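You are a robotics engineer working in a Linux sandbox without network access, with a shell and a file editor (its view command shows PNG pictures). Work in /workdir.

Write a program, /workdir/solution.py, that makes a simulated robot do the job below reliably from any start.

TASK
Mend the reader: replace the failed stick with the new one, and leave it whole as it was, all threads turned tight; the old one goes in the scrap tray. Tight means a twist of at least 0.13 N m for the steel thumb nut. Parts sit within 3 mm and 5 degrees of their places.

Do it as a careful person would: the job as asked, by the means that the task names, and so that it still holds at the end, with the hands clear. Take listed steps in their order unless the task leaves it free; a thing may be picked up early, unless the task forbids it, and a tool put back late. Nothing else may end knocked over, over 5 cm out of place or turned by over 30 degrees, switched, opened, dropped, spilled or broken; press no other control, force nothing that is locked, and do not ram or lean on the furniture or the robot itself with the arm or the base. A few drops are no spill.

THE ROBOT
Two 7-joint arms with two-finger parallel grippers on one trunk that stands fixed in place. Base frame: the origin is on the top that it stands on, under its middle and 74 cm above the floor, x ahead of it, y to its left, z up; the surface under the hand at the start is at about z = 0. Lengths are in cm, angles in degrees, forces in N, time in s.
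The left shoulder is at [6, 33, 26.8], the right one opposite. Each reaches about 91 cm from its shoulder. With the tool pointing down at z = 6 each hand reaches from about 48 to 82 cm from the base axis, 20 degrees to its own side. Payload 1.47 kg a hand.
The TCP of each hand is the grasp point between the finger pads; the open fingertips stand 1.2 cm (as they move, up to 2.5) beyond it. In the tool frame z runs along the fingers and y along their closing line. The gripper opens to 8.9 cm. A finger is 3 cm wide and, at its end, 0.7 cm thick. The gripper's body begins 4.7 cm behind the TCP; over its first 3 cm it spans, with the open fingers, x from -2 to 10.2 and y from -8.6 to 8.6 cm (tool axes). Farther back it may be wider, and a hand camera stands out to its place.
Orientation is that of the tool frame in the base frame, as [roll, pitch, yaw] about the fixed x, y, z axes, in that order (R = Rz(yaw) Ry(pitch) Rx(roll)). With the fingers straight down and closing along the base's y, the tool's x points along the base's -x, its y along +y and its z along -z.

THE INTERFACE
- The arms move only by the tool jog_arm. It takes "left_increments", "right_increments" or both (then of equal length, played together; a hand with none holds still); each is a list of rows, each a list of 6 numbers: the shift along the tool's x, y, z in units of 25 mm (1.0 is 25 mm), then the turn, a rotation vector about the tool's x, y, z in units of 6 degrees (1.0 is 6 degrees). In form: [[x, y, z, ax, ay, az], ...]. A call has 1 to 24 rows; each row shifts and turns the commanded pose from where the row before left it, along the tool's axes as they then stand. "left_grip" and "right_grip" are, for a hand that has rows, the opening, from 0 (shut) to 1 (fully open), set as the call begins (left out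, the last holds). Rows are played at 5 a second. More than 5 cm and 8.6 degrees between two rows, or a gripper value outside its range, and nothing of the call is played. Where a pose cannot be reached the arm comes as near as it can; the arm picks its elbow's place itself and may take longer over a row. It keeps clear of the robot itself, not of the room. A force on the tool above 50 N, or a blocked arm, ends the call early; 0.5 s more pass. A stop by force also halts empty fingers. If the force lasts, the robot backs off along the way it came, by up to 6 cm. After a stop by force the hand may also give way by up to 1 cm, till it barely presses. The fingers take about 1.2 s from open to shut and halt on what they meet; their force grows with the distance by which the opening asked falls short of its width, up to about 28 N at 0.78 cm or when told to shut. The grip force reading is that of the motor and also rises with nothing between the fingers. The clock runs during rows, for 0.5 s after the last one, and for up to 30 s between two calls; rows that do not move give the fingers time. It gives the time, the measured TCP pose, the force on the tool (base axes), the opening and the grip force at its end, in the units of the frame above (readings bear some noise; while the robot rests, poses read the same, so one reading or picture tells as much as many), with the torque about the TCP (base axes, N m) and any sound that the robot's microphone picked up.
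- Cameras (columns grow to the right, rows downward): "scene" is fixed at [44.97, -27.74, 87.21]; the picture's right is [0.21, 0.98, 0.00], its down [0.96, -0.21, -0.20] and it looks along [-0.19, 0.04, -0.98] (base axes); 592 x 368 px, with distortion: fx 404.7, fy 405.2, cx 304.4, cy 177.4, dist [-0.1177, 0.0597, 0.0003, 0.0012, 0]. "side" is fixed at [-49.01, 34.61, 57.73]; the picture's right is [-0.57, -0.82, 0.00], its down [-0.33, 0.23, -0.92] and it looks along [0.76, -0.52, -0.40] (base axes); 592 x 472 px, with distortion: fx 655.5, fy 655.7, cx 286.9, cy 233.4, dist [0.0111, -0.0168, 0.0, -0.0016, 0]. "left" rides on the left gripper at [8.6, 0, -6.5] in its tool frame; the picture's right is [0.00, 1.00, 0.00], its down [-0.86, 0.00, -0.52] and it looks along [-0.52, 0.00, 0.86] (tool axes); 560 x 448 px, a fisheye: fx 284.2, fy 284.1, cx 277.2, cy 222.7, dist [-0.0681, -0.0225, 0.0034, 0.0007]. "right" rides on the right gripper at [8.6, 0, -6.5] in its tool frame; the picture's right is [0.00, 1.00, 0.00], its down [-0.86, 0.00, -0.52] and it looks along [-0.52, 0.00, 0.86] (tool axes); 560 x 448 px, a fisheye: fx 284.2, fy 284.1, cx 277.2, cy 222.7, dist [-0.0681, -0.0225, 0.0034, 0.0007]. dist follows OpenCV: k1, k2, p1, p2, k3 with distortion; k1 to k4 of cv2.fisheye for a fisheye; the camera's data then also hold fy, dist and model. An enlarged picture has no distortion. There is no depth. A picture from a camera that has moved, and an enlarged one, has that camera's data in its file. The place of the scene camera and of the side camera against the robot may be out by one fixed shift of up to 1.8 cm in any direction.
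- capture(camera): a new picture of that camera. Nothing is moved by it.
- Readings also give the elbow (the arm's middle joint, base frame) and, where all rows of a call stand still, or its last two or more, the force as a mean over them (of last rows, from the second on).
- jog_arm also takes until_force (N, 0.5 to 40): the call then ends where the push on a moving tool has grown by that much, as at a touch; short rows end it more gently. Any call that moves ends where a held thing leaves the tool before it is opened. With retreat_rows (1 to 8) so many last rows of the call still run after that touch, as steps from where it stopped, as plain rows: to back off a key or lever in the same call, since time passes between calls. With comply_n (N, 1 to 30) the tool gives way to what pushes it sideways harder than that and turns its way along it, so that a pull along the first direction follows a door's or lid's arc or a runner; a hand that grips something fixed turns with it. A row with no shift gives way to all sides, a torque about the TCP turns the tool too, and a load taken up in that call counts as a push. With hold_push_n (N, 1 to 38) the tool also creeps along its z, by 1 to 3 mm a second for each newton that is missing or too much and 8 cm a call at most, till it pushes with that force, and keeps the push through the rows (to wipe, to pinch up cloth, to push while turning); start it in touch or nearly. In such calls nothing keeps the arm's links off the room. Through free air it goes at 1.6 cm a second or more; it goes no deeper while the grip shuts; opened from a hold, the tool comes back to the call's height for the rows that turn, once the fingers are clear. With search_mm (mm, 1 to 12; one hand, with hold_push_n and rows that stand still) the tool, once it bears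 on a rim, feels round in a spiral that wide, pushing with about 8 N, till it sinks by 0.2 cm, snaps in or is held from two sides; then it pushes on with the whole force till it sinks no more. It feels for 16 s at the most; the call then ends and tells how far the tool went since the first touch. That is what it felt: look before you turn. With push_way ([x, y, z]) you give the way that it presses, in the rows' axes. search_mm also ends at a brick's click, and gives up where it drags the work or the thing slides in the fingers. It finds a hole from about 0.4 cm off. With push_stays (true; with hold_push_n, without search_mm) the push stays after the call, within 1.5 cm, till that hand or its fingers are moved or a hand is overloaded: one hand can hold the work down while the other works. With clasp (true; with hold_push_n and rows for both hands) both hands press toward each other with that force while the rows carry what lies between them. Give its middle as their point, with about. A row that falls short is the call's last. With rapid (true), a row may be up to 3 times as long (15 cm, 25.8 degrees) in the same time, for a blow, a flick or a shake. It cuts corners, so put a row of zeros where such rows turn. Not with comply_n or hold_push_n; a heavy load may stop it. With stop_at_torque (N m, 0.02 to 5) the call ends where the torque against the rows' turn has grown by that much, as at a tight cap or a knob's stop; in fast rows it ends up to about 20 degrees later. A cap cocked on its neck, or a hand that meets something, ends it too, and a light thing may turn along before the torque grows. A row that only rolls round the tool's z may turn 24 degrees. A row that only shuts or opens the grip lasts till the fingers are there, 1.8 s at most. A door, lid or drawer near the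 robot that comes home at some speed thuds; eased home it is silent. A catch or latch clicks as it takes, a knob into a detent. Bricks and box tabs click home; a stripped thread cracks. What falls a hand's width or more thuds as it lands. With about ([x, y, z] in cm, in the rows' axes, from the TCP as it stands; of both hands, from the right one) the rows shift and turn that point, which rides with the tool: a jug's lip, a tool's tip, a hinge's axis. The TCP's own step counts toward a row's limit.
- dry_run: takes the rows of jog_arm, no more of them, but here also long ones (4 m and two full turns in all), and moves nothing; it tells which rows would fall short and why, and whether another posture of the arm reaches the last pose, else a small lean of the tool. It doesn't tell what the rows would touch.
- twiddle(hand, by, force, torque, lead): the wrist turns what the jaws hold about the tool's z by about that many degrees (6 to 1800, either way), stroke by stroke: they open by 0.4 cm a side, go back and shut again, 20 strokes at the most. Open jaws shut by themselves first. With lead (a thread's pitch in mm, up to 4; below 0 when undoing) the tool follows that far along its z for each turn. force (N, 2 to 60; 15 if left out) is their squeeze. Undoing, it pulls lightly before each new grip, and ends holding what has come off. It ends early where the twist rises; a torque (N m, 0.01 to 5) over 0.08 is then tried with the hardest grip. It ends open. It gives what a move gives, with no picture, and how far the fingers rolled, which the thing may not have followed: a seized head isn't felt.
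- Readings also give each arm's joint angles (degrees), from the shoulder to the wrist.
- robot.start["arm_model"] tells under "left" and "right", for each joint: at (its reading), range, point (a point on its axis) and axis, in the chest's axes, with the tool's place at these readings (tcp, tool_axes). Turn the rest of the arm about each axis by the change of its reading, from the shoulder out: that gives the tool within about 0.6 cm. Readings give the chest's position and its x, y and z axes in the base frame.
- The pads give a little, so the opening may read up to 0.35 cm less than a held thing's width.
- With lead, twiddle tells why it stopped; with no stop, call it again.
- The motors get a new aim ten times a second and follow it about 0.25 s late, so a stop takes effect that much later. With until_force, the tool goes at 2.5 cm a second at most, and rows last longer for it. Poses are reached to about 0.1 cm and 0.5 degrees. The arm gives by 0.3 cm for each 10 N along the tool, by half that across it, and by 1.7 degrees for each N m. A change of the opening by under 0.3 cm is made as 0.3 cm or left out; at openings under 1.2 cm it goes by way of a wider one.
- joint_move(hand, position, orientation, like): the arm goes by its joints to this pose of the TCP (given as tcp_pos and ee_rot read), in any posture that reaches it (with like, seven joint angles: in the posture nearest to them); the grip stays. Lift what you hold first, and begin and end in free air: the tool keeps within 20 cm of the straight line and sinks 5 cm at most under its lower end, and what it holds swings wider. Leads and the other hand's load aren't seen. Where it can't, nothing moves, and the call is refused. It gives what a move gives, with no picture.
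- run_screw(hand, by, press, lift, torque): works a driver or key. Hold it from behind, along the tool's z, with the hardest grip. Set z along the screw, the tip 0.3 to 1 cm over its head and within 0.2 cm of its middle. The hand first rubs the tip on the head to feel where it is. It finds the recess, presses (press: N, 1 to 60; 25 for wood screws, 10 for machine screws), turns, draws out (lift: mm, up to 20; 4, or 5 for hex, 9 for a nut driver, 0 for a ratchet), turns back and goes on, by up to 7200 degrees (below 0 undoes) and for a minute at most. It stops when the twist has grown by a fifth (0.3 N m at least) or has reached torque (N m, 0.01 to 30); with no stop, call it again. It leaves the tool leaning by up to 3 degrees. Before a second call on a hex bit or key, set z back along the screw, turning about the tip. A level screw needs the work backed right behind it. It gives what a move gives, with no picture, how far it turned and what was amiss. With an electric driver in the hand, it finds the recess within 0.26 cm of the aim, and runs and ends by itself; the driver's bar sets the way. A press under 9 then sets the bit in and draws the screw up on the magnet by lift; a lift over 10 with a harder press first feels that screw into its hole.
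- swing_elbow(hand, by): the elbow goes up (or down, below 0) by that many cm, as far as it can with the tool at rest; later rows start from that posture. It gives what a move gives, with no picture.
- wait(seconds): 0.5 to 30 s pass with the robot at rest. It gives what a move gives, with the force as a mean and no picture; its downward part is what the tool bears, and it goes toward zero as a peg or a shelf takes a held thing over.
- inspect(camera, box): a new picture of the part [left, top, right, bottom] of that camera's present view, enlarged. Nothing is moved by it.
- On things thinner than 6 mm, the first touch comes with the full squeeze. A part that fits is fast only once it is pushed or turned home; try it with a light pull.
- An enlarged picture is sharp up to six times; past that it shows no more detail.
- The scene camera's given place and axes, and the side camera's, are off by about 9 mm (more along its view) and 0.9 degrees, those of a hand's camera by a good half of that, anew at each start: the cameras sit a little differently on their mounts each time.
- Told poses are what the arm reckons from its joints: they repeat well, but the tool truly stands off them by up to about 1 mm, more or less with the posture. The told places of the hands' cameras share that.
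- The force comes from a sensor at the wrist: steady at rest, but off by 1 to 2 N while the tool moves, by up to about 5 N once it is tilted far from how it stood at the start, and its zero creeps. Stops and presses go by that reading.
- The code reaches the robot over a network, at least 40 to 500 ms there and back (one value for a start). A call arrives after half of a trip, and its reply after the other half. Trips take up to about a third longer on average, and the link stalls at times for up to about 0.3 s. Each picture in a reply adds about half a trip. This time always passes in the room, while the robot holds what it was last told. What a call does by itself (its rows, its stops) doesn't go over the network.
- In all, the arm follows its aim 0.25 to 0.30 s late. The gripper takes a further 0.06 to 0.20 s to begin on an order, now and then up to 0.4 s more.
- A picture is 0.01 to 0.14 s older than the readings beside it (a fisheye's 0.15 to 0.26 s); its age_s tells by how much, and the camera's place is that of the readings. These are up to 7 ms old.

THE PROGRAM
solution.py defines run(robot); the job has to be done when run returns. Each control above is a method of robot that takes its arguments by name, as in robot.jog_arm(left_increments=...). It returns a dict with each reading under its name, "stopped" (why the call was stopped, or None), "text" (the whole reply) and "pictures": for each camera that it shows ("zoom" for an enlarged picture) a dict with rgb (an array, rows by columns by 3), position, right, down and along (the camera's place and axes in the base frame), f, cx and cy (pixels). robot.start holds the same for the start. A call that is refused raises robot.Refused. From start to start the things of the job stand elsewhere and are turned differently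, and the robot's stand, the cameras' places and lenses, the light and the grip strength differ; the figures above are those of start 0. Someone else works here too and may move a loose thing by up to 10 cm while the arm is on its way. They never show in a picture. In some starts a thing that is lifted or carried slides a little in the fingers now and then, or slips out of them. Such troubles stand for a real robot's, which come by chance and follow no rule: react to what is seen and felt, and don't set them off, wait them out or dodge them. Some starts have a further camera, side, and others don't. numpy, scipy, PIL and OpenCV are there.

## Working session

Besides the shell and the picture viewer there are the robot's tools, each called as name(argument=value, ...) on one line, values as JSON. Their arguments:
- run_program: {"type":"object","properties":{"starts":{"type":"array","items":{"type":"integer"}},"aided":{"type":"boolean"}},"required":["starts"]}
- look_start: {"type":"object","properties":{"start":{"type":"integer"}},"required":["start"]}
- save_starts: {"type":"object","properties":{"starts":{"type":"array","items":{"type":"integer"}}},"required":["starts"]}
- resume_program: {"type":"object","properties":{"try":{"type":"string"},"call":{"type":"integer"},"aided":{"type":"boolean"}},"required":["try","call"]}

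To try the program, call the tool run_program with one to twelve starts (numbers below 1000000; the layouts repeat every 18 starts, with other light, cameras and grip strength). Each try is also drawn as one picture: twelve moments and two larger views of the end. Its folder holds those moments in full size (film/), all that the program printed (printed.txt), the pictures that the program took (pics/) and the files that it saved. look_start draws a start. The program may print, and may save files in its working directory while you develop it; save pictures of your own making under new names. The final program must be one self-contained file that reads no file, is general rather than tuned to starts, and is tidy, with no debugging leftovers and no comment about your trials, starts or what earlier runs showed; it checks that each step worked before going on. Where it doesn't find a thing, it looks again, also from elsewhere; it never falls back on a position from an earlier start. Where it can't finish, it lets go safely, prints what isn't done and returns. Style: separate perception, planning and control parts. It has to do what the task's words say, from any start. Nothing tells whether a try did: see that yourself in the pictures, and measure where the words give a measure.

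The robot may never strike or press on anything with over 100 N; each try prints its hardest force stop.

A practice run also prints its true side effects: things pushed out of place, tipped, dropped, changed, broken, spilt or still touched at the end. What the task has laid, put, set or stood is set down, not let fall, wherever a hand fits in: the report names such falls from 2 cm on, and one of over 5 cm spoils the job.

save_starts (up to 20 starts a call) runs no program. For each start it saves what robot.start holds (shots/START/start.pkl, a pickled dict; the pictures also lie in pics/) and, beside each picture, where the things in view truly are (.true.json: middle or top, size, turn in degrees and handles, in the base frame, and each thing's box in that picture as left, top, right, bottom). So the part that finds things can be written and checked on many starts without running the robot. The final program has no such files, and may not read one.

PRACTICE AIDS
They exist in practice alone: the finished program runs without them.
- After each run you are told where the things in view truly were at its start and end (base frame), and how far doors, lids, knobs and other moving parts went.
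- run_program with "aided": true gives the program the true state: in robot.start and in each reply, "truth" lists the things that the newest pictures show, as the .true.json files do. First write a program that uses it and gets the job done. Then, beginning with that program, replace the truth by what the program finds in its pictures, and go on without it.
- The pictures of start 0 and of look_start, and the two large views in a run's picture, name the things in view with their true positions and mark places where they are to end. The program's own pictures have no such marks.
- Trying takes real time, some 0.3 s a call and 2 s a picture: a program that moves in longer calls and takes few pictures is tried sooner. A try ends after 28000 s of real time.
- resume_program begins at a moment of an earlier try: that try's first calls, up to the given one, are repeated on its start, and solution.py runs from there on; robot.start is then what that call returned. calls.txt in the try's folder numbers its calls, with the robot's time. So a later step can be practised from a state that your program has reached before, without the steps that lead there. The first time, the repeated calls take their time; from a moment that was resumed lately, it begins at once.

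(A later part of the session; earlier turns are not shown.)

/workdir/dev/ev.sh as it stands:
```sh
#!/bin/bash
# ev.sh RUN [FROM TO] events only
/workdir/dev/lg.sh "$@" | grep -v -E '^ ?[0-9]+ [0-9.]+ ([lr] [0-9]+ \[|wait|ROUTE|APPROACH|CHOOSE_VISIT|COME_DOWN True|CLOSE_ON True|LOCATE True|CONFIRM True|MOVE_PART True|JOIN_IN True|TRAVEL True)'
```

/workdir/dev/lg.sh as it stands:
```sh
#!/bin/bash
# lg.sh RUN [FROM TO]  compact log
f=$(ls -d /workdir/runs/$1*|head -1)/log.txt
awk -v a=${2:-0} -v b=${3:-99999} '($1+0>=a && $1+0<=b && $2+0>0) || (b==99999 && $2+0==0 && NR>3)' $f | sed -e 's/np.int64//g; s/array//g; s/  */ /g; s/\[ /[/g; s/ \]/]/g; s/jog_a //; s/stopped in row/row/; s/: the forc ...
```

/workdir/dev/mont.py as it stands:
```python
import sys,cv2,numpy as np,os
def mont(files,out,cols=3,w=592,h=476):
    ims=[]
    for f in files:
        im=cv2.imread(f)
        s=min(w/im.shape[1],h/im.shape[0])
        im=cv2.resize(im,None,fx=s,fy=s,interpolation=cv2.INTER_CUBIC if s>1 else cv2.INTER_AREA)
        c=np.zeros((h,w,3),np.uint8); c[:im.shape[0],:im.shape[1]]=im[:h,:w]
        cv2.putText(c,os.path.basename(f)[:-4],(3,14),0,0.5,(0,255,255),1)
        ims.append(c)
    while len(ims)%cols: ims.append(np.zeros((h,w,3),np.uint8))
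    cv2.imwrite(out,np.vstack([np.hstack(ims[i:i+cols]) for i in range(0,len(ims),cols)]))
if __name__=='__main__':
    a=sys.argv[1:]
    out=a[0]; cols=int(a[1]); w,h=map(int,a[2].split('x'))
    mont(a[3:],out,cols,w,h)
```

View /workdir/dev/m.png

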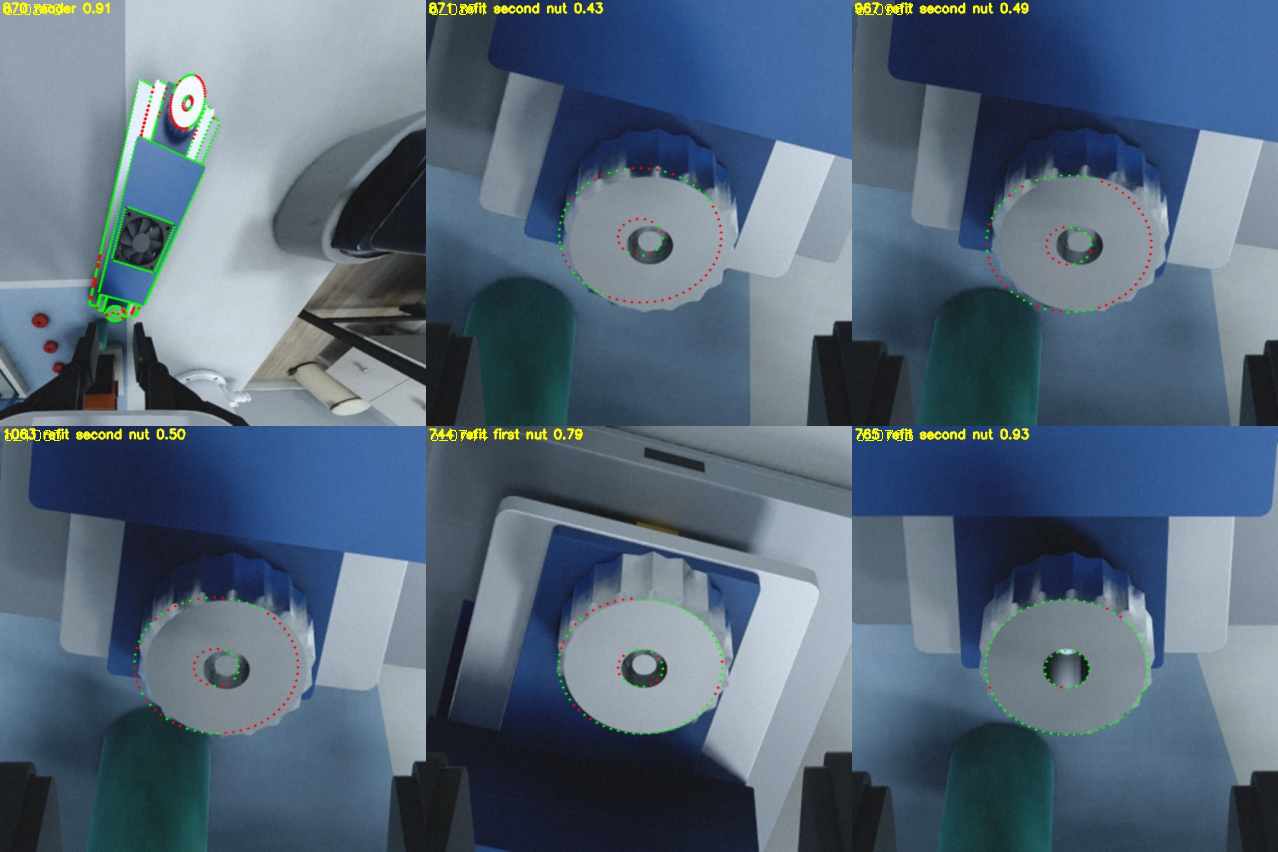

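```bash
cd /workdir && dev/ev.sh 034_start45 697 860 | cut -c1-190 | tail -110
```

```text
 697 1411.9 PRESS_PLUG True
 697 1411.9 ===== 14 put the heat sink on
 701 1424.5 RATE heat sink left 0.96 [-2.59 -16.19 0] yaw 143.0 moved [0.02 0.05 0 0 0 0.03] ERR [0.01 -0.09 -0.05] yaw 0.0 tilt 0
 709 1441.0 RATE reader left 0.88 [22.01 -12.77 0.03] yaw -52.2 moved [0.11 -0.06 0.03 -0.06 0.07 0.01] ERR [0.01 -0.07 -0.02] yaw -0.2 tilt 0
 710 1441.0 REFIT heat sink on left True rating 0.94 moved [-0.01 0.01 0.05 0 -0.1 0.03] ERR [0.09 -0.08 0.03] yaw 0.0 tilt 0
 712 1447.2 THREAD_ON True
 713 1450.7 SLIDE_ON True
 716 1454.8 RATE reader left 0.75 [22.05 -12.79 0.04] yaw -52.1 moved [0.04 0.02 0.04 -0.08 0.18 0.11] ERR [0.05 -0.09 -0.01] yaw -0.1 tilt 0
 717 1454.8 REFIT heat sink on reader True rating 0.98 moved [0.02 0.04 0 0 -0.02 -0.42] ERR [0.01 -0.1 -0.02] yaw -0.5 tilt 0
 717 1454.8 ===== 15 put the hood on
 721 1467.8 RATE hood left 0.92 [24.4 1.8 0] yaw 142.8 moved [-0.01 -0.01 0 0 0 -0.05] ERR [0 0.1 0] yaw -0.2 tilt 0
 727 1480.9 RATE reader left 0.70 [22. -12.6 0.03] yaw -52.7 moved [-0.18 0.08 0.03 0.04 -0.04 -0.6] ERR [0 0.1 -0.02] yaw -0.7 tilt 0
 729 1480.9 RATE reader left 0.70 [22. -12.6 0.03] yaw -52.7 moved [0.03 0.31 0.03 0.04 -0.06 -4.7] ERR [-0.01 0.1 -0.02] yaw -0.7 tilt 0
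 730 1480.9 RATE reader left 0.09 [21.84 -22.81 0] yaw -0.3 moved [0.4 0.16 0 0.01 0.01 -4.27] ERR [-0.16 -10.11 -0.05] yaw 51.7 tilt 0
 731 1480.9 RATE reader left 0.10 [23.2 -22.17 -0.01] yaw -0.7 moved [-0.03 0.22 -0.01 0.03 0.02 -4.73] ERR [1.2 -9.48 -0.06] yaw 51.3 tilt 0
 732 1480.9 REFIT hood on left True rating 0.91 moved [0 -0.01 0.04 0 0.45 0.14] ERR [-0.02 0.04 0.05] yaw 0.0 tilt 0
 734 1489.6 THREAD_ON True
 736 1494.1 SLIDE_ON True
 739 1497.3 RATE reader left 0.81 [22.02 -12.68 0.05] yaw -52.4 moved [0.07 -0.03 0.05 -0.1 -0.13 0.37] ERR [0.02 0.03 0] yaw -0.4 tilt 0
 740 1497.3 REFIT hood on reader True rating 0.80 moved [-0.03 -0.02 0.01 -0.05 0.17 -0.33] ERR [-0.05 0.03 0.06] yaw 0.3 tilt 0
 740 1497.3 ===== 16 put the first nut on
 743 1503.6 RATE first nut left 0.97 [7.99 -13.62 0] yaw 158.0 moved [0.21 -0.03 0 0 0 0] ERR [-0.11 0.08 -0.05] yaw -59.0 tilt 0
 749 1518.0 RATE reader left 0.71 [21.99 -12.61 0] yaw -52.5 moved [-0.08 0.02 0 0.07 0.02 -0.12] ERR [-0.02 0.09 -0.05] yaw -0.5 tilt 0
 751 1518.0 RATE reader left 0.08 [33.6 -3.3 -0.02] yaw -114.9 moved [-0.14 0.14 -0.02 -0.05 -0.06 -2.93] ERR [11.6 9.4 -0.07] yaw -62.9 tilt 0
 752 1518.0 RATE reader left 0.07 [32.56 -5.6 0.02] yaw -115.0 moved [0.36 0.22 0.02 0 0.03 0.95] ERR [10.56 7.1 -0.03] yaw -63.0 tilt 0
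 753 1518.0 RATE reader left 0.08 [33.9 -1.5 -0.01] yaw -113.8 moved [-0.14 0.14 -0.01 0.03 -0.02 -1.78] ERR [11.9 11.2 -0.06] yaw -61.8 tilt 0
 754 1518.0 REFIT first nut on left True rating 0.98 moved [0.1 -0.01 -0.05 0.03 0.43 0] ERR [-0.14 0.17 -0.06] yaw -59.3 tilt 0
 757 1527.9 THREAD_ON True
 758 1529.2 SLIDE_ON True
 761 1532.2 RATE reader left 0.49 [21.97 -12.63 0] yaw -52.2 moved [0 -0.03 0 0.06 -0.04 0.26] ERR [-0.04 0.07 -0.05] yaw -0.2 tilt 0
 763 1532.2 RATE reader left 0.11 [33.39 -2.52 0] yaw -115.1 moved [-0.03 -0.35 0 -0.04 -0.01 0.9] ERR [11.39 10.17 -0.05] yaw -63.1 tilt 0
 764 1532.2 RATE reader left 0.10 [31.37 -7.25 -0.05] yaw -103.7 moved [0.82 -0.64 -0.05 -0.03 -0.01 0.29] ERR [9.37 5.45 -0.1] yaw -51.7 tilt 0
 765 1532.2 RATE reader left 0.14 [28.95 -21.8 0.02] yaw -1.6 moved [0.06 -0.49 0.02 0 -0.01 -1.65] ERR [6.95 -9.1 -0.03] yaw 50.4 tilt 0
 768 1536.8 RATE reader left 0.20 [26.64 -18.66 -0.01] yaw -52.1 moved [0.16 -0.05 -0.01 -0.03 -0.07 -0.12] ERR [4.64 -5.96 -0.06] yaw -0.1 tilt 0
 769 1536.8 RATE reader left 0.09 [34.63 -1.38 -0.01] yaw -119.6 moved [-0.32 0.44 -0.01 -0.01 0.01 4.39] ERR [12.63 11.32 -0.06] yaw -67.6 tilt 0
 770 1536.8 RATE reader left 0.08 [34.82 0.21 -0.04] yaw -118.2 moved [0.24 -0.07 -0.04 -0.06 -0.03 -2.24] ERR [12.82 12.91 -0.09] yaw -66.2 tilt 0
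 773 1541.4 RATE reader left 0.90 [22.03 -12.73 -0.04] yaw -52.3 moved [-0.28 -0.23 -0.04 -0.23 -0.1 -0.34] ERR [0.04 -0.02 -0.09] yaw -0.3 tilt 0
 773 1541.4 FIND reader cpu 2.1
 773 1541.4 LOCATE MOVED cpu 3.3
 774 1541.4 REFIT first nut on reader True rating 0.98 moved [0.05 0.01 0 0 0.01 0] ERR [-0.01 -0.01 0.03] yaw -58.3 tilt 0
 774 1541.4 ===== 17 tighten the first nut
 777 1547.4 RATE reader left 0.48 [21.97 -12.63 -0.01] yaw -52.2 moved [-0.11 0.01 -0.01 0.05 -0.05 0.12] ERR [-0.03 0.07 -0.06] yaw -0.2 tilt 0
 779 1547.4 RATE reader left 0.22 [33.31 -2.48 -0.07] yaw -96.0 moved [-0.33 -0.43 -0.07 0.02 -0.03 -4.04] ERR [11.31 10.22 -0.12] yaw -44.0 tilt 0
 780 1547.4 RATE reader left 0.08 [33.36 -5.85 0.02] yaw -106.5 moved [-0.76 0.66 0.02 0.02 -0.09 -2.45] ERR [11.36 6.86 -0.03] yaw -54.5 tilt 0
 781 1547.4 RATE reader left 0.21 [33.74 -0.44 0.03] yaw -98.0 moved [-0.62 0.24 0.03 0.01 -0.01 -1.95] ERR [11.74 12.26 -0.02] yaw -46.0 tilt 0
 784 1552.0 RATE reader left 0.18 [26.65 -18.69 0.02] yaw -52.6 moved [0.48 0.03 0.02 0.04 -0.04 -0.59] ERR [4.65 -5.99 -0.03] yaw -0.6 tilt 0
 785 1552.0 RATE reader left 0.11 [34.52 -0.4 0.01] yaw -118.2 moved [-0.5 -0.19 0.01 0.02 -0.01 1.76] ERR [12.52 12.3 -0.04] yaw -66.2 tilt 0
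 786 1552.0 RATE reader left 0.09 [35.55 1.5 0.06] yaw -118.2 moved [-0.66 -0.08 0.06 -0.06 -0.01 -2.2] ERR [13.56 14.2 0.01] yaw -66.2 tilt 0
 789 1556.4 RATE reader left 0.89 [22.05 -12.7 -0.09] yaw -52.3 moved [0.01 -0.11 -0.09 -0.21 -0.09 -0.32] ERR [0.05 0 -0.14] yaw -0.3 tilt 0
 789 1556.4 FIND reader cpu 1.9
 789 1556.4 LOCATE MOVED cpu 3.1
 792 1561.9 RATE reader left 0.48 [21.98 -12.61 -0.01] yaw -52.3 moved [-0.12 0 -0.01 0.08 -0.03 0.05] ERR [-0.03 0.09 -0.06] yaw -0.3 tilt 0
 794 1561.9 RATE reader left 0.25 [33.76 -2.57 0] yaw -96.2 moved [-0.23 0 0 0.01 -0.01 -4.23] ERR [11.76 10.13 -0.05] yaw -44.2 tilt 0
 795 1561.9 RATE reader left 0.09 [31.73 -5.58 0.01] yaw -104.2 moved [-0.67 -0.7 0.01 -0.01 -0.01 -0.17] ERR [9.73 7.12 -0.04] yaw -52.2 tilt 0
 796 1561.9 RATE reader left 0.25 [34.25 -0.22 0.01] yaw -89.5 moved [-0.79 0.17 0.01 -0.01 -0.04 2.53] ERR [12.25 12.48 -0.04] yaw -37.5 tilt 0
 799 1566.5 RATE reader left 0.19 [26.68 -18.68 0.05] yaw -52.3 moved [0.07 -0.02 0.05 0.02 -0.02 -0.26] ERR [4.67 -5.98 0] yaw -0.3 tilt 0
 800 1566.5 RATE reader left 0.10 [34.55 -0.36 0.04] yaw -118.4 moved [-0.52 -0.19 0.04 -0.05 -0.01 1.59] ERR [12.55 12.34 -0.01] yaw -66.4 tilt 0
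 801 1566.5 RATE reader left 0.20 [34.35 1.1 0.06] yaw -87.8 moved [-0.21 0.19 0.06 -0.01 -0.01 4.24] ERR [12.35 13.8 0.01] yaw -35.8 tilt 0
 804 1570.9 RATE reader left 0.89 [22.04 -12.73 -0.09] yaw -52.3 moved [-0.2 0.02 -0.09 -0.2 -0.09 -0.33] ERR [0.04 -0.02 -0.14] yaw -0.3 tilt 0
 804 1570.9 FIND reader cpu 2.0
 804 1570.9 LOCATE MOVED cpu 3.3
 807 1576.4 RATE reader left 0.48 [22. -12.63 -0.01] yaw -52.2 moved [-0.11 0.03 -0.01 0.07 -0.06 0.09] ERR [-0.01 0.07 -0.06] yaw -0.2 tilt 0
 809 1576.4 RATE reader left 0.21 [33.16 -2.74 -0.01] yaw -97.0 moved [-0.07 -0.58 -0.01 0.01 0.01 -4.98] ERR [11.16 9.96 -0.06] yaw -45.0 tilt 0
 810 1576.4 RATE reader left 0.09 [32.95 -7.27 -0.02] yaw -106.6 moved [0.71 0.6 -0.02 0.01 0.01 -2.57] ERR [10.95 5.43 -0.07] yaw -54.6 tilt 0
 811 1576.4 RATE reader left 0.26 [34.32 -0.36 0.02] yaw -88.3 moved [-0.68 0.25 0.02 0.01 -0.05 3.71] ERR [12.32 12.34 -0.03] yaw -36.3 tilt 0
 814 1581.0 RATE reader left 0.20 [26.65 -18.67 0.02] yaw -52.2 moved [0.46 0.04 0.02 -0.03 -0.03 -0.15] ERR [4.65 -5.97 -0.03] yaw -0.2 tilt 0
 815 1581.0 RATE reader left 0.09 [35.05 -0.6 0] yaw -119.3 moved [-1.03 0.41 0 -0.03 -0.05 4.67] ERR [13.06 12.1 -0.05] yaw -67.3 tilt 0
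 816 1581.0 RATE reader left 0.22 [35.16 1.05 0.01] yaw -90.3 moved [-0.5 0.7 0.01 0.08 -0.02 1.7] ERR [13.16 13.75 -0.04] yaw -38.3 tilt 0
 819 1585.5 RATE reader left 0.86 [22.03 -12.71 -0.08] yaw -52.3 moved [-0.01 -0.14 -0.08 -0.22 -0.06 -0.33] ERR [0.03 0 -0.13] yaw -0.3 tilt 0
 819 1585.5 FIND reader cpu 2.0
 819 1585.5 LOCATE MOVED cpu 3.3
 822 1591.0 RATE reader left 0.49 [21.98 -12.63 -0.01] yaw -52.3 moved [-0.09 0.01 -0.01 0.07 -0.03 0.06] ERR [-0.02 0.07 -0.06] yaw -0.3 tilt 0
 824 1591.0 RATE reader left 0.23 [34.24 -2.68 0.02] yaw -90.1 moved [-0.15 0.51 0.02 0.01 -0.02 1.9] ERR [12.24 10.02 -0.03] yaw -38.1 tilt 0
 825 1591.0 RATE reader left 0.06 [33.06 -6.91 -0.02] yaw -105.8 moved [0.36 0.64 -0.02 -0.02 -0.02 -1.79] ERR [11.06 5.79 -0.07] yaw -53.8 tilt 0
 826 1591.0 RATE reader left 0.26 [34.24 -0.35 0.04] yaw -90.0 moved [-0.66 0.19 0.04 0.02 -0.03 2.] ERR [12.24 12.35 -0.01] yaw -38.0 tilt 0
 829 1595.6 RATE reader left 0.19 [26.68 -18.65 0.02] yaw -52.0 moved [0.06 0.02 0.02 -0.05 -0.04 0.01] ERR [4.68 -5.95 -0.03] yaw 0.0 tilt 0
 830 1595.6 RATE reader left 0.08 [34.57 -0.34 0.05] yaw -118.3 moved [-0.57 -0.16 0.05 0 0.01 1.68] ERR [12.57 12.36 0] yaw -66.3 tilt 0
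 831 1595.6 RATE reader left 0.75 [22.03 -12.62 0] yaw -52.6 moved [-0.21 -0.33 0 0.07 0.06 3.4] ERR [0.03 0.07 -0.05] yaw -0.6 tilt 0
 831 1595.6 FIND reader cpu 1.2
 831 1595.6 LOCATE MOVED cpu 2.5
 834 1601.9 RATE reader left 0.47 [21.97 -12.64 0] yaw -52.3 moved [-0.03 -0.06 0 0.06 -0.07 0.34] ERR [-0.03 0.06 -0.05] yaw -0.3 tilt 0
 836 1601.9 RATE reader left 0.11 [33.49 -2.33 0.01] yaw -115.2 moved [0.02 -0.26 0.01 -0.05 0.01 0.82] ERR [11.49 10.37 -0.04] yaw -63.2 tilt 0
 837 1601.9 RATE reader left 0.09 [31.44 -6.84 -0.04] yaw -104.0 moved [0.77 -0.93 -0.04 0 0.02 0.02] ERR [9.44 5.85 -0.09] yaw -52.0 tilt 0
 838 1601.9 RATE reader left 0.08 [27.19 -18.14 -0.06] yaw -142.7 moved [-0.79 -0.74 -0.06 -0.02 0 -6.72] ERR [5.19 -5.44 -0.11] yaw 89.3 tilt 0
 841 1606.5 RATE reader left 0.20 [26.69 -18.64 0] yaw -52.2 moved [0.13 -0.03 0 0.02 -0.03 -0.2] ERR [4.69 -5.94 -0.05] yaw -0.2 tilt 0
 842 1606.5 RATE reader left 0.09 [34.7 0 0] yaw -118.2 moved [-0.84 -0.17 0 0.01 -0.04 1.8] ERR [12.7 12.7 -0.05] yaw -66.2 tilt 0
 843 1606.5 RATE reader left 0.20 [34.41 1.08 0.03] yaw -87.2 moved [-0.11 0.27 0.03 0.01 -0.03 4.83] ERR [12.41 13.78 -0.02] yaw -35.2 tilt 0
 846 1611.1 RATE reader left 0.89 [22.06 -12.71 -0.06] yaw -52.2 moved [-0.13 0.01 -0.06 -0.21 -0.01 -0.23] ERR [0.06 0 -0.11] yaw -0.2 tilt 0
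 846 1611.1 FIND reader cpu 2.0
 846 1611.1 LOCATE MOVED cpu 3.3
 846 1611.1 PRINT Could not tighten the first nut: no hand gets over the first nut.
 846 1611.1 Traceback (most recent call last):
 851 1625.8 joint l 1 [0 0 0 0 0 0] -> [-35.67, 56.91, 33.95] [179.8, 0.3, 150.1] F [-0.3, -0.9, 0.8] T [0.18, -0.04, 0.0] w 4.4 q [-136 1 -14 98 0 82 0] 
 852 1628.1 PRINT Not done: tighten the first nut; put the second nut on; tighten the second nut; check the work.
```

```bash
cd /workdir && python3 dev/mont.py dev/m.png 3 426x426 runs/034_start45/o_0749.jpg runs/034_start45/o_0761.jpg runs/034_start45/o_0777.jpg runs/034_start45/o_0768.jpg runs/034_start45/o_0773.jpg runs/034_start44/o_0868.jpg; cat src/10_parts.py
```

```text
# ======================================================================================
# Part models.  Each part's frame lies under its middle, x along it; the reader's x
# points to the socket.
# ======================================================================================

STUD_X, STUD_TOP, PLATE_TOP = 8.0, 3.9, 1.2
NUTS = ("first nut", "second nut")
SEATS = {"old stick": shift(0.6, 0, 1.4), "new stick": shift(0.6, 0, 1.4), "plug": shift(-4.2, 0, 1.62),
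         "heat sink": shift(z=2.2), "hood": shift(z=2.6),
         "first nut": shift(-STUD_X, 0, 2.9), "second nut": shift(STUD_X, 0, 2.9)}
THREAD_LENGTH = 0.5     # a nut that has run off its thread rests this much above its seat
PLUG_PROUD = 0.16       # a plug that has not snapped in stands this much above its seat
STICK_TRAVEL = 0.57     # a stick lifts out this far behind its seat
NUT_HEIGHT, STICK_HEIGHT, PLUG_HEIGHT, PIN_LENGTH, TRAY_FLOOR = 1.1, 0.8, 1.225, 0.8, 0.4


class Shape:
    """What the cameras can see of a part: edges, round rods, solids and coloured spots.

    face: the height of the face by which it is best known from above.
    repeat: the turn after which it looks the same, 0 for a round part.
    echoes: shifts along x that bring some of its edges onto others.
    telltales: the colours without which it is something else.
    """

    def __init__(self, face, repeat, spacing=0.2, echoes=(), telltales=()):
        self.face, self.repeat, self.spacing, self.echoes, self.telltales = face, repeat, spacing, echoes, telltales
        self.points, self.tangents, self.weights = np.zeros((0, 3)), np.zeros((0, 3)), np.zeros(0)
        self.rods, self.blocks, self.solids, self.spots = [], [], [], {}

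    @property
    def radius(self):
        return np.linalg.norm(self.points[:, :2], axis=1).max()

    def _add(self, points, tangents, weight):
        self.points = np.vstack([self.points, points])
        self.tangents = np.vstack([self.tangents, tangents])
        self.weights = np.r_[self.weights, np.full(len(points), weight)]

    def line(self, start, end, weight=1.0, trim=0.1):
        start, end = np.array(start, float), np.array(end, float)
        length, way = np.linalg.norm(end - start), unit(end - start)
        count = max(2, round((length - 2 * trim) / self.spacing))
        steps = trim + (np.arange(count) + 0.5) / count * (length - 2 * trim)
        self._add(start + steps[:, None] * way, np.tile(way, (count, 1)), weight)

    def loop(self, outline, z, weight=1.0, trim=0.1, sides=None):
        for side in range(len(outline)) if sides is None else sides:
            self.line([*outline[side], z], [*outline[(side + 1) % len(outline)], z], weight, trim)

    def circle(self, x, y, z, radius, weight=1.0):
        ring = polygon(0, 0, 1, max(16, round(2 * np.pi * radius / self.spacing)), 4)
        self._add(np.c_[[x, y] + radius * ring, np.full(len(ring), z)],
                  np.c_[-ring[:, 1], ring[:, 0], np.zeros(len(ring))], weight)

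    def rod(self, x, y, radius, bottom, top, weight=1.0):
        self.rods.append((np.array([x, y]), radius, bottom, top, weight))
        self.block(polygon(x, y, radius - 0.005), bottom, top)

    def block(self, outline, bottom, top):
        self.blocks.append((outline, bottom, top))
        self.solids.append(Solid.prism(outline, bottom, top))

    def slab(self, outline, bottom, top, trim=0.1):
        self.loop(outline, top, trim=trim)
        self.block(outline, bottom, top)

    def add_spots(self, colour, spots):
        self.spots[colour] = np.vstack([self.spots.get(colour, np.zeros((0, 3))), spots])

    def paint(self, colour, xs, ys, z):
        self.add_spots(colour, list(itertools.product(xs, ys, [z])))

    def paint_round(self, colour, radius, z):
        self.add_spots(colour, np.c_[polygon(0, 0, radius + 0.02, 8), np.full(8, z)])

    def corners(self):
        return np.vstack([np.c_[outline, np.full(len(outline), z)]
                          for outline, bottom, top in self.blocks for z in (bottom, top)])

    def edges_for(self, eye):
        """All edge points with their tangents and weights; a rod's sides depend on the eye."""
        points, tangents, weights = [self.points], [self.tangents], [self.weights]
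        for middle, radius, bottom, top, weight in self.rods:
            toward = eye[:2] - middle
            if weight and np.linalg.norm(toward) > 4 * radius:
                heights = np.linspace(bottom + 0.1, top - 0.1, 8)
                for side in (-1, 1):
                    angle = np.arctan2(toward[1], toward[0]) + side * np.arccos(radius / np.linalg.norm(toward))
                    foot = middle + radius * np.array([np.cos(angle), np.sin(angle)])
                    points.append(np.c_[np.tile(foot, (8, 1)), heights])
                    tangents.append(np.tile([0.0, 0.0, 1.0], (8, 1)))
                    weights.append(np.full(8, weight))
        return np.vstack(points), np.vstack(tangents), np.concatenate(weights)

    def add(self, other, pose):
        """Takes in another shape that stands upright at this pose."""
        rotation, (x, y, z) = pose[:2, :2].T, place_of(pose)
        self.points = np.vstack([self.points, carry(pose, other.points)])
        self.tangents = np.vstack([self.tangents, other.tangents @ pose[:3, :3].T])
        self.weights = np.r_[self.weights, other.weights]
        self.rods += [(middle @ rotation + [x, y], radius, bottom + z, top + z, weight)
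                      for middle, radius, bottom, top, weight in other.rods]
        for outline, bottom, top in other.blocks:
            self.block(outline @ rotation + [x, y], bottom + z, top + z)
        for colour, spots in other.spots.items():
            self.add_spots(colour, carry(pose, spots))
        if other.radius > self.radius / 2 and other.face + z > self.face:
            self.face, self.repeat = other.face + z, min(self.repeat, other.repeat)


def base_shape():
    shape = Shape(PLATE_TOP, 360)
    shape.slab(rectangle(-9.4, 9.4, 3.3), 0, PLATE_TOP - 0.01)
    shape.loop(rectangle(-3.4, 6.6, 2.4), PLATE_TOP)
    shape.slab(rectangle(4.0, 4.8, 1.3), PLATE_TOP, 1.92)
    shape.paint("blue", np.linspace(-2.5, 6, 6), (-1.9, 1.9), PLATE_TOP)
    shape.paint("grey", np.linspace(-8.5, 8.5, 6), (-2.85, 2.85), PLATE_TOP)
    for x in (-STUD_X, STUD_X):
        shape.slab(polygon(x, 0, 0.6, 6, 30), PLATE_TOP, 2.2, trim=0.05)
        shape.rod(x, 0, 0.25, 2.2, STUD_TOP - 0.15)
        shape.block(polygon(x, 0, 0.17), STUD_TOP - 0.15, STUD_TOP)
    return shape


def sink_shape():
    shape = Shape(0.4, 180)
    shape.slab(rectangle(-9, 9, 2.2), 0, 0.4, trim=0.25)
    shape.loop(rectangle(-9, 9, 2.2), 0, 0.3, trim=0.25)
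    shape.loop(rectangle(-3.1, 3.1, 2.15), 1.7, 0.5, sides=(0, 2))
    shape.block(rectangle(-3.1, 3.1, 2.15), 0.4, 1.7)
    for side in (-1, 1):
        shape.circle(side * STUD_X, 0, 0.4, 0.295)
        shape.circle(side * 4.2, 0, 0.4, 0.85)
    shape.paint("grey", (-7, -6, 6, 7), (-1.5, 1.5), 0.4)
    return shape


def hood_shape():
    shape = Shape(2.4, 180)
    shape.slab(rectangle(-5.55, 5.55, 2.4), 0, 2.4, trim=0.2)
    shape.loop(rectangle(-2, 2, 2), 2.4)
    shape.slab(rectangle(-9, 9, 1.4), 0, 0.3, trim=0.2)
    shape.loop(rectangle(-9, 9, 1.4), 0, 0.3, trim=0.2)
    for side in (-1, 1):
        shape.circle(side * STUD_X, 0, 0.3, 0.295)
    shape.paint("blue", (-4.8, -3.8, -2.8, 2.8, 3.8, 4.8), (-1.6, 0, 1.6), 2.4)
    shape.paint("dark", (-1.3, 0, 1.3), (-1.3, 0, 1.3), 2.4)
    return shape


def nut_shape():
    shape = Shape(NUT_HEIGHT, 0, spacing=0.1)
    shape.circle(0, 0, NUT_HEIGHT, 1.02, 0.5)
    shape.circle(0, 0, NUT_HEIGHT, 0.28)
    shape.block(polygon(0, 0, 1.0), 0, NUT_HEIGHT)
    shape.paint("grey", (-0.5, 0.5), (-0.5, 0.5), NUT_HEIGHT)
    return shape


def plug_shape():
    shape = Shape(PLUG_HEIGHT, 0, spacing=0.1)
    for z, radius, weight in ((PLUG_HEIGHT, 0.68, 0.5), (1.135, 0.74, 0.5), (0, 0.74, 0.5), (-PIN_LENGTH, 0.14, 0.3)):
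        shape.circle(0, 0, z, radius, weight)
    shape.block(polygon(0, 0, 0.67), 1.135, PLUG_HEIGHT - 0.01)
    shape.rod(0, 0, 0.74, 0, 1.13)
    shape.rod(0, 0, 0.25, -0.55, 0, 0.5)
    shape.block(polygon(0, 0, 0.13), -PIN_LENGTH, -0.55)
    shape.paint("yellow", (-0.3, 0, 0.3), (-0.3, 0, 0.3), PLUG_HEIGHT)
    return shape


def fallen_nut_shape():
    shape = Shape(NUT_HEIGHT, 0, spacing=0.1)
    shape.rod(0, 0, 1.06, 0.08, NUT_HEIGHT - 0.08)
    shape.block(polygon(0, 0, 0.95), 0, NUT_HEIGHT)
    for z, paint in ((0, -0.04), (NUT_HEIGHT, NUT_HEIGHT)):
        shape.circle(0, 0, z, 1.02, 0.5)
        shape.circle(0, 0, z, 0.28)
        shape.paint("grey", (-0.5, 0.5), (-0.5, 0.5), paint)
    return shape


def fallen_plug_shape():
    shape = plug_shape()
    for radius, z in ((0.75, 0.3), (0.75, 0.9), (0.25, -0.5)):
        shape.paint_round("yellow", radius, z)
    return shape


def stick_shape(label):
    shape = Shape(STICK_HEIGHT, 360, spacing=0.15, echoes=(-0.8, -0.4, 0.4, 0.8), telltales=(label, "copper"))
    shape.slab(rectangle(-3.37, 3.4, 1.1), 0, STICK_HEIGHT - 0.01)
    shape.loop(rectangle(-3.0, 3.0, 0.95), STICK_HEIGHT - 0.01)
    shape.loop(rectangle(-4.38, -3.37, 1.1), 0.22, sides=(0, 2, 3))
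    shape.block(rectangle(-4.38, -3.37, 1.1), 0.1, 0.22)
    shape.block(rectangle(3.4, 3.82, 0.95), 0.1, 0.22)
    shape.paint(label, (-2.75, 2.75), (-0.6, 0, 0.6), STICK_HEIGHT)
    shape.paint("copper", (-3.2, 3.2), (-0.6, 0, 0.6), STICK_HEIGHT)
    shape.paint("green", (-4.2, -3.9), (-0.7, 0, 0.7), 0.22)
    return shape


def tray_shape():
    shape = Shape(2.2, 180, spacing=0.3)
    shape.loop(rectangle(-6.5, 6.5, 3.75), 2.2, trim=1.0)
    shape.block(rectangle(-6.3, 6.3, 3.55), 0, TRAY_FLOOR)
    for side in (-1, 1):
        shape.block(rectangle(-6.4, 6.4, 0.15) + [0, side * 3.5], 0, 2.1)
        shape.block(rectangle(-0.15, 0.15, 3.6) + [side * 6.25, 0], 0, 2.1)
    shape.paint("red", np.linspace(-5.5, 5.5, 6), (-2.8, 2.8), 2.2)
    shape.paint("red", (-5.5, 5.5), (-1, 1), 2.2)
    return shape


SHAPES = {"reader": base_shape(), "heat sink": sink_shape(), "hood": hood_shape(), "plug": plug_shape(),
          "first nut": nut_shape(), "second nut": nut_shape(), "tray": tray_shape(),
          "old stick": stick_shape("red"), "new stick": stick_shape("green")}


def on_its_side(radius, height):
    """The two ways in which a round part lies with its y level and its underside toward x."""
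    return [shift(z=radius) @ turn(y=-90) @ turn(z=spin) @ shift(z=-height / 2) for spin in (0, 180)]


UPRIGHT = np.eye(4)
LYING = {"plug": on_its_side(0.75, PLUG_HEIGHT), **dict.fromkeys(NUTS, on_its_side(1.06, NUT_HEIGHT))}
FALLEN_SHAPES = {**SHAPES, "plug": fallen_plug_shape(), **dict.fromkeys(NUTS, fallen_nut_shape())}


def rests_of(name):
    """The ways in which a part may come to rest after a fall."""
    return [UPRIGHT] + LYING.get(name, [])[:1] + [shift(z=PLUG_HEIGHT) @ turn(x=180)] * (name == "plug")


def finger_reach(opening):
    """How far the fingertips stand beyond the TCP."""
    return np.sqrt(5.5 ** 2 - (opening / 2 - 0.9) ** 2) - 3.0


def hand_boxes(opening):
    """The hand as boxes (x, y, z) in the tool frame: four for the fingers, then the rest."""
    tip, half = finger_reach(opening), opening / 2
    knuckle = 5.3 + 0.38 * opening
    boxes = []
    for side in (-1, 1):
        boxes.append(((-1.6, 1.6), sorted((side * half, side * (half + 0.75))), (tip - 4.7, tip)))
        boxes.append(((-0.9, 0.9), sorted((side * half, side * (half + 1.6))), (tip - 4.7, tip - 1.15)))
    return boxes + [((-1.8, 1.8), (-half - 2.2, half + 2.2), (-5.0, tip - 3.8)),
                    ((-1.8, 1.8), (-knuckle, knuckle), (-8.5, -4.0)),
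                    ((-2.9, 2.9), (-5.2, 5.2), (-8.5, -4.7)),
                    ((-3.8, 3.8), (-5.3, 5.3), (-18.5, -8.5)),
                    ((-5.7, -3.4), (-2.2, 2.2), (-12.7, -8.5)),
                    ((3.8, 8.0), (-0.6, 0.6), (-14.0, -8.5)),
                    ((7.4, 11.2), (-1.8, 1.8), (-10.5, -6.8)),
                    ((-3.9, 3.9), (-3.9, 3.9), (-29.5, -18.5))]


def hand_solids(tool, opening):
    return [Solid.box(*box).moved(tool) for box in hand_boxes(opening)]


def box_edges(box, spacing):
    """Points along a box's edges."""
    axes = [np.linspace(low, high, int((high - low) / spacing) + 2) for low, high in box]
    grid = np.array(list(itertools.product(*axes)))
    return grid[sum(np.isin(grid[:, k], box[k]) * 1 for k in range(3)) >= 2]


def finger_points(opening):
    return np.vstack([box_edges(box, 0.35) for box in hand_boxes(opening)[:4]])


def hand_points(opening):
    return np.vstack([box_edges(box, 1.2) for box in hand_boxes(opening)])
```

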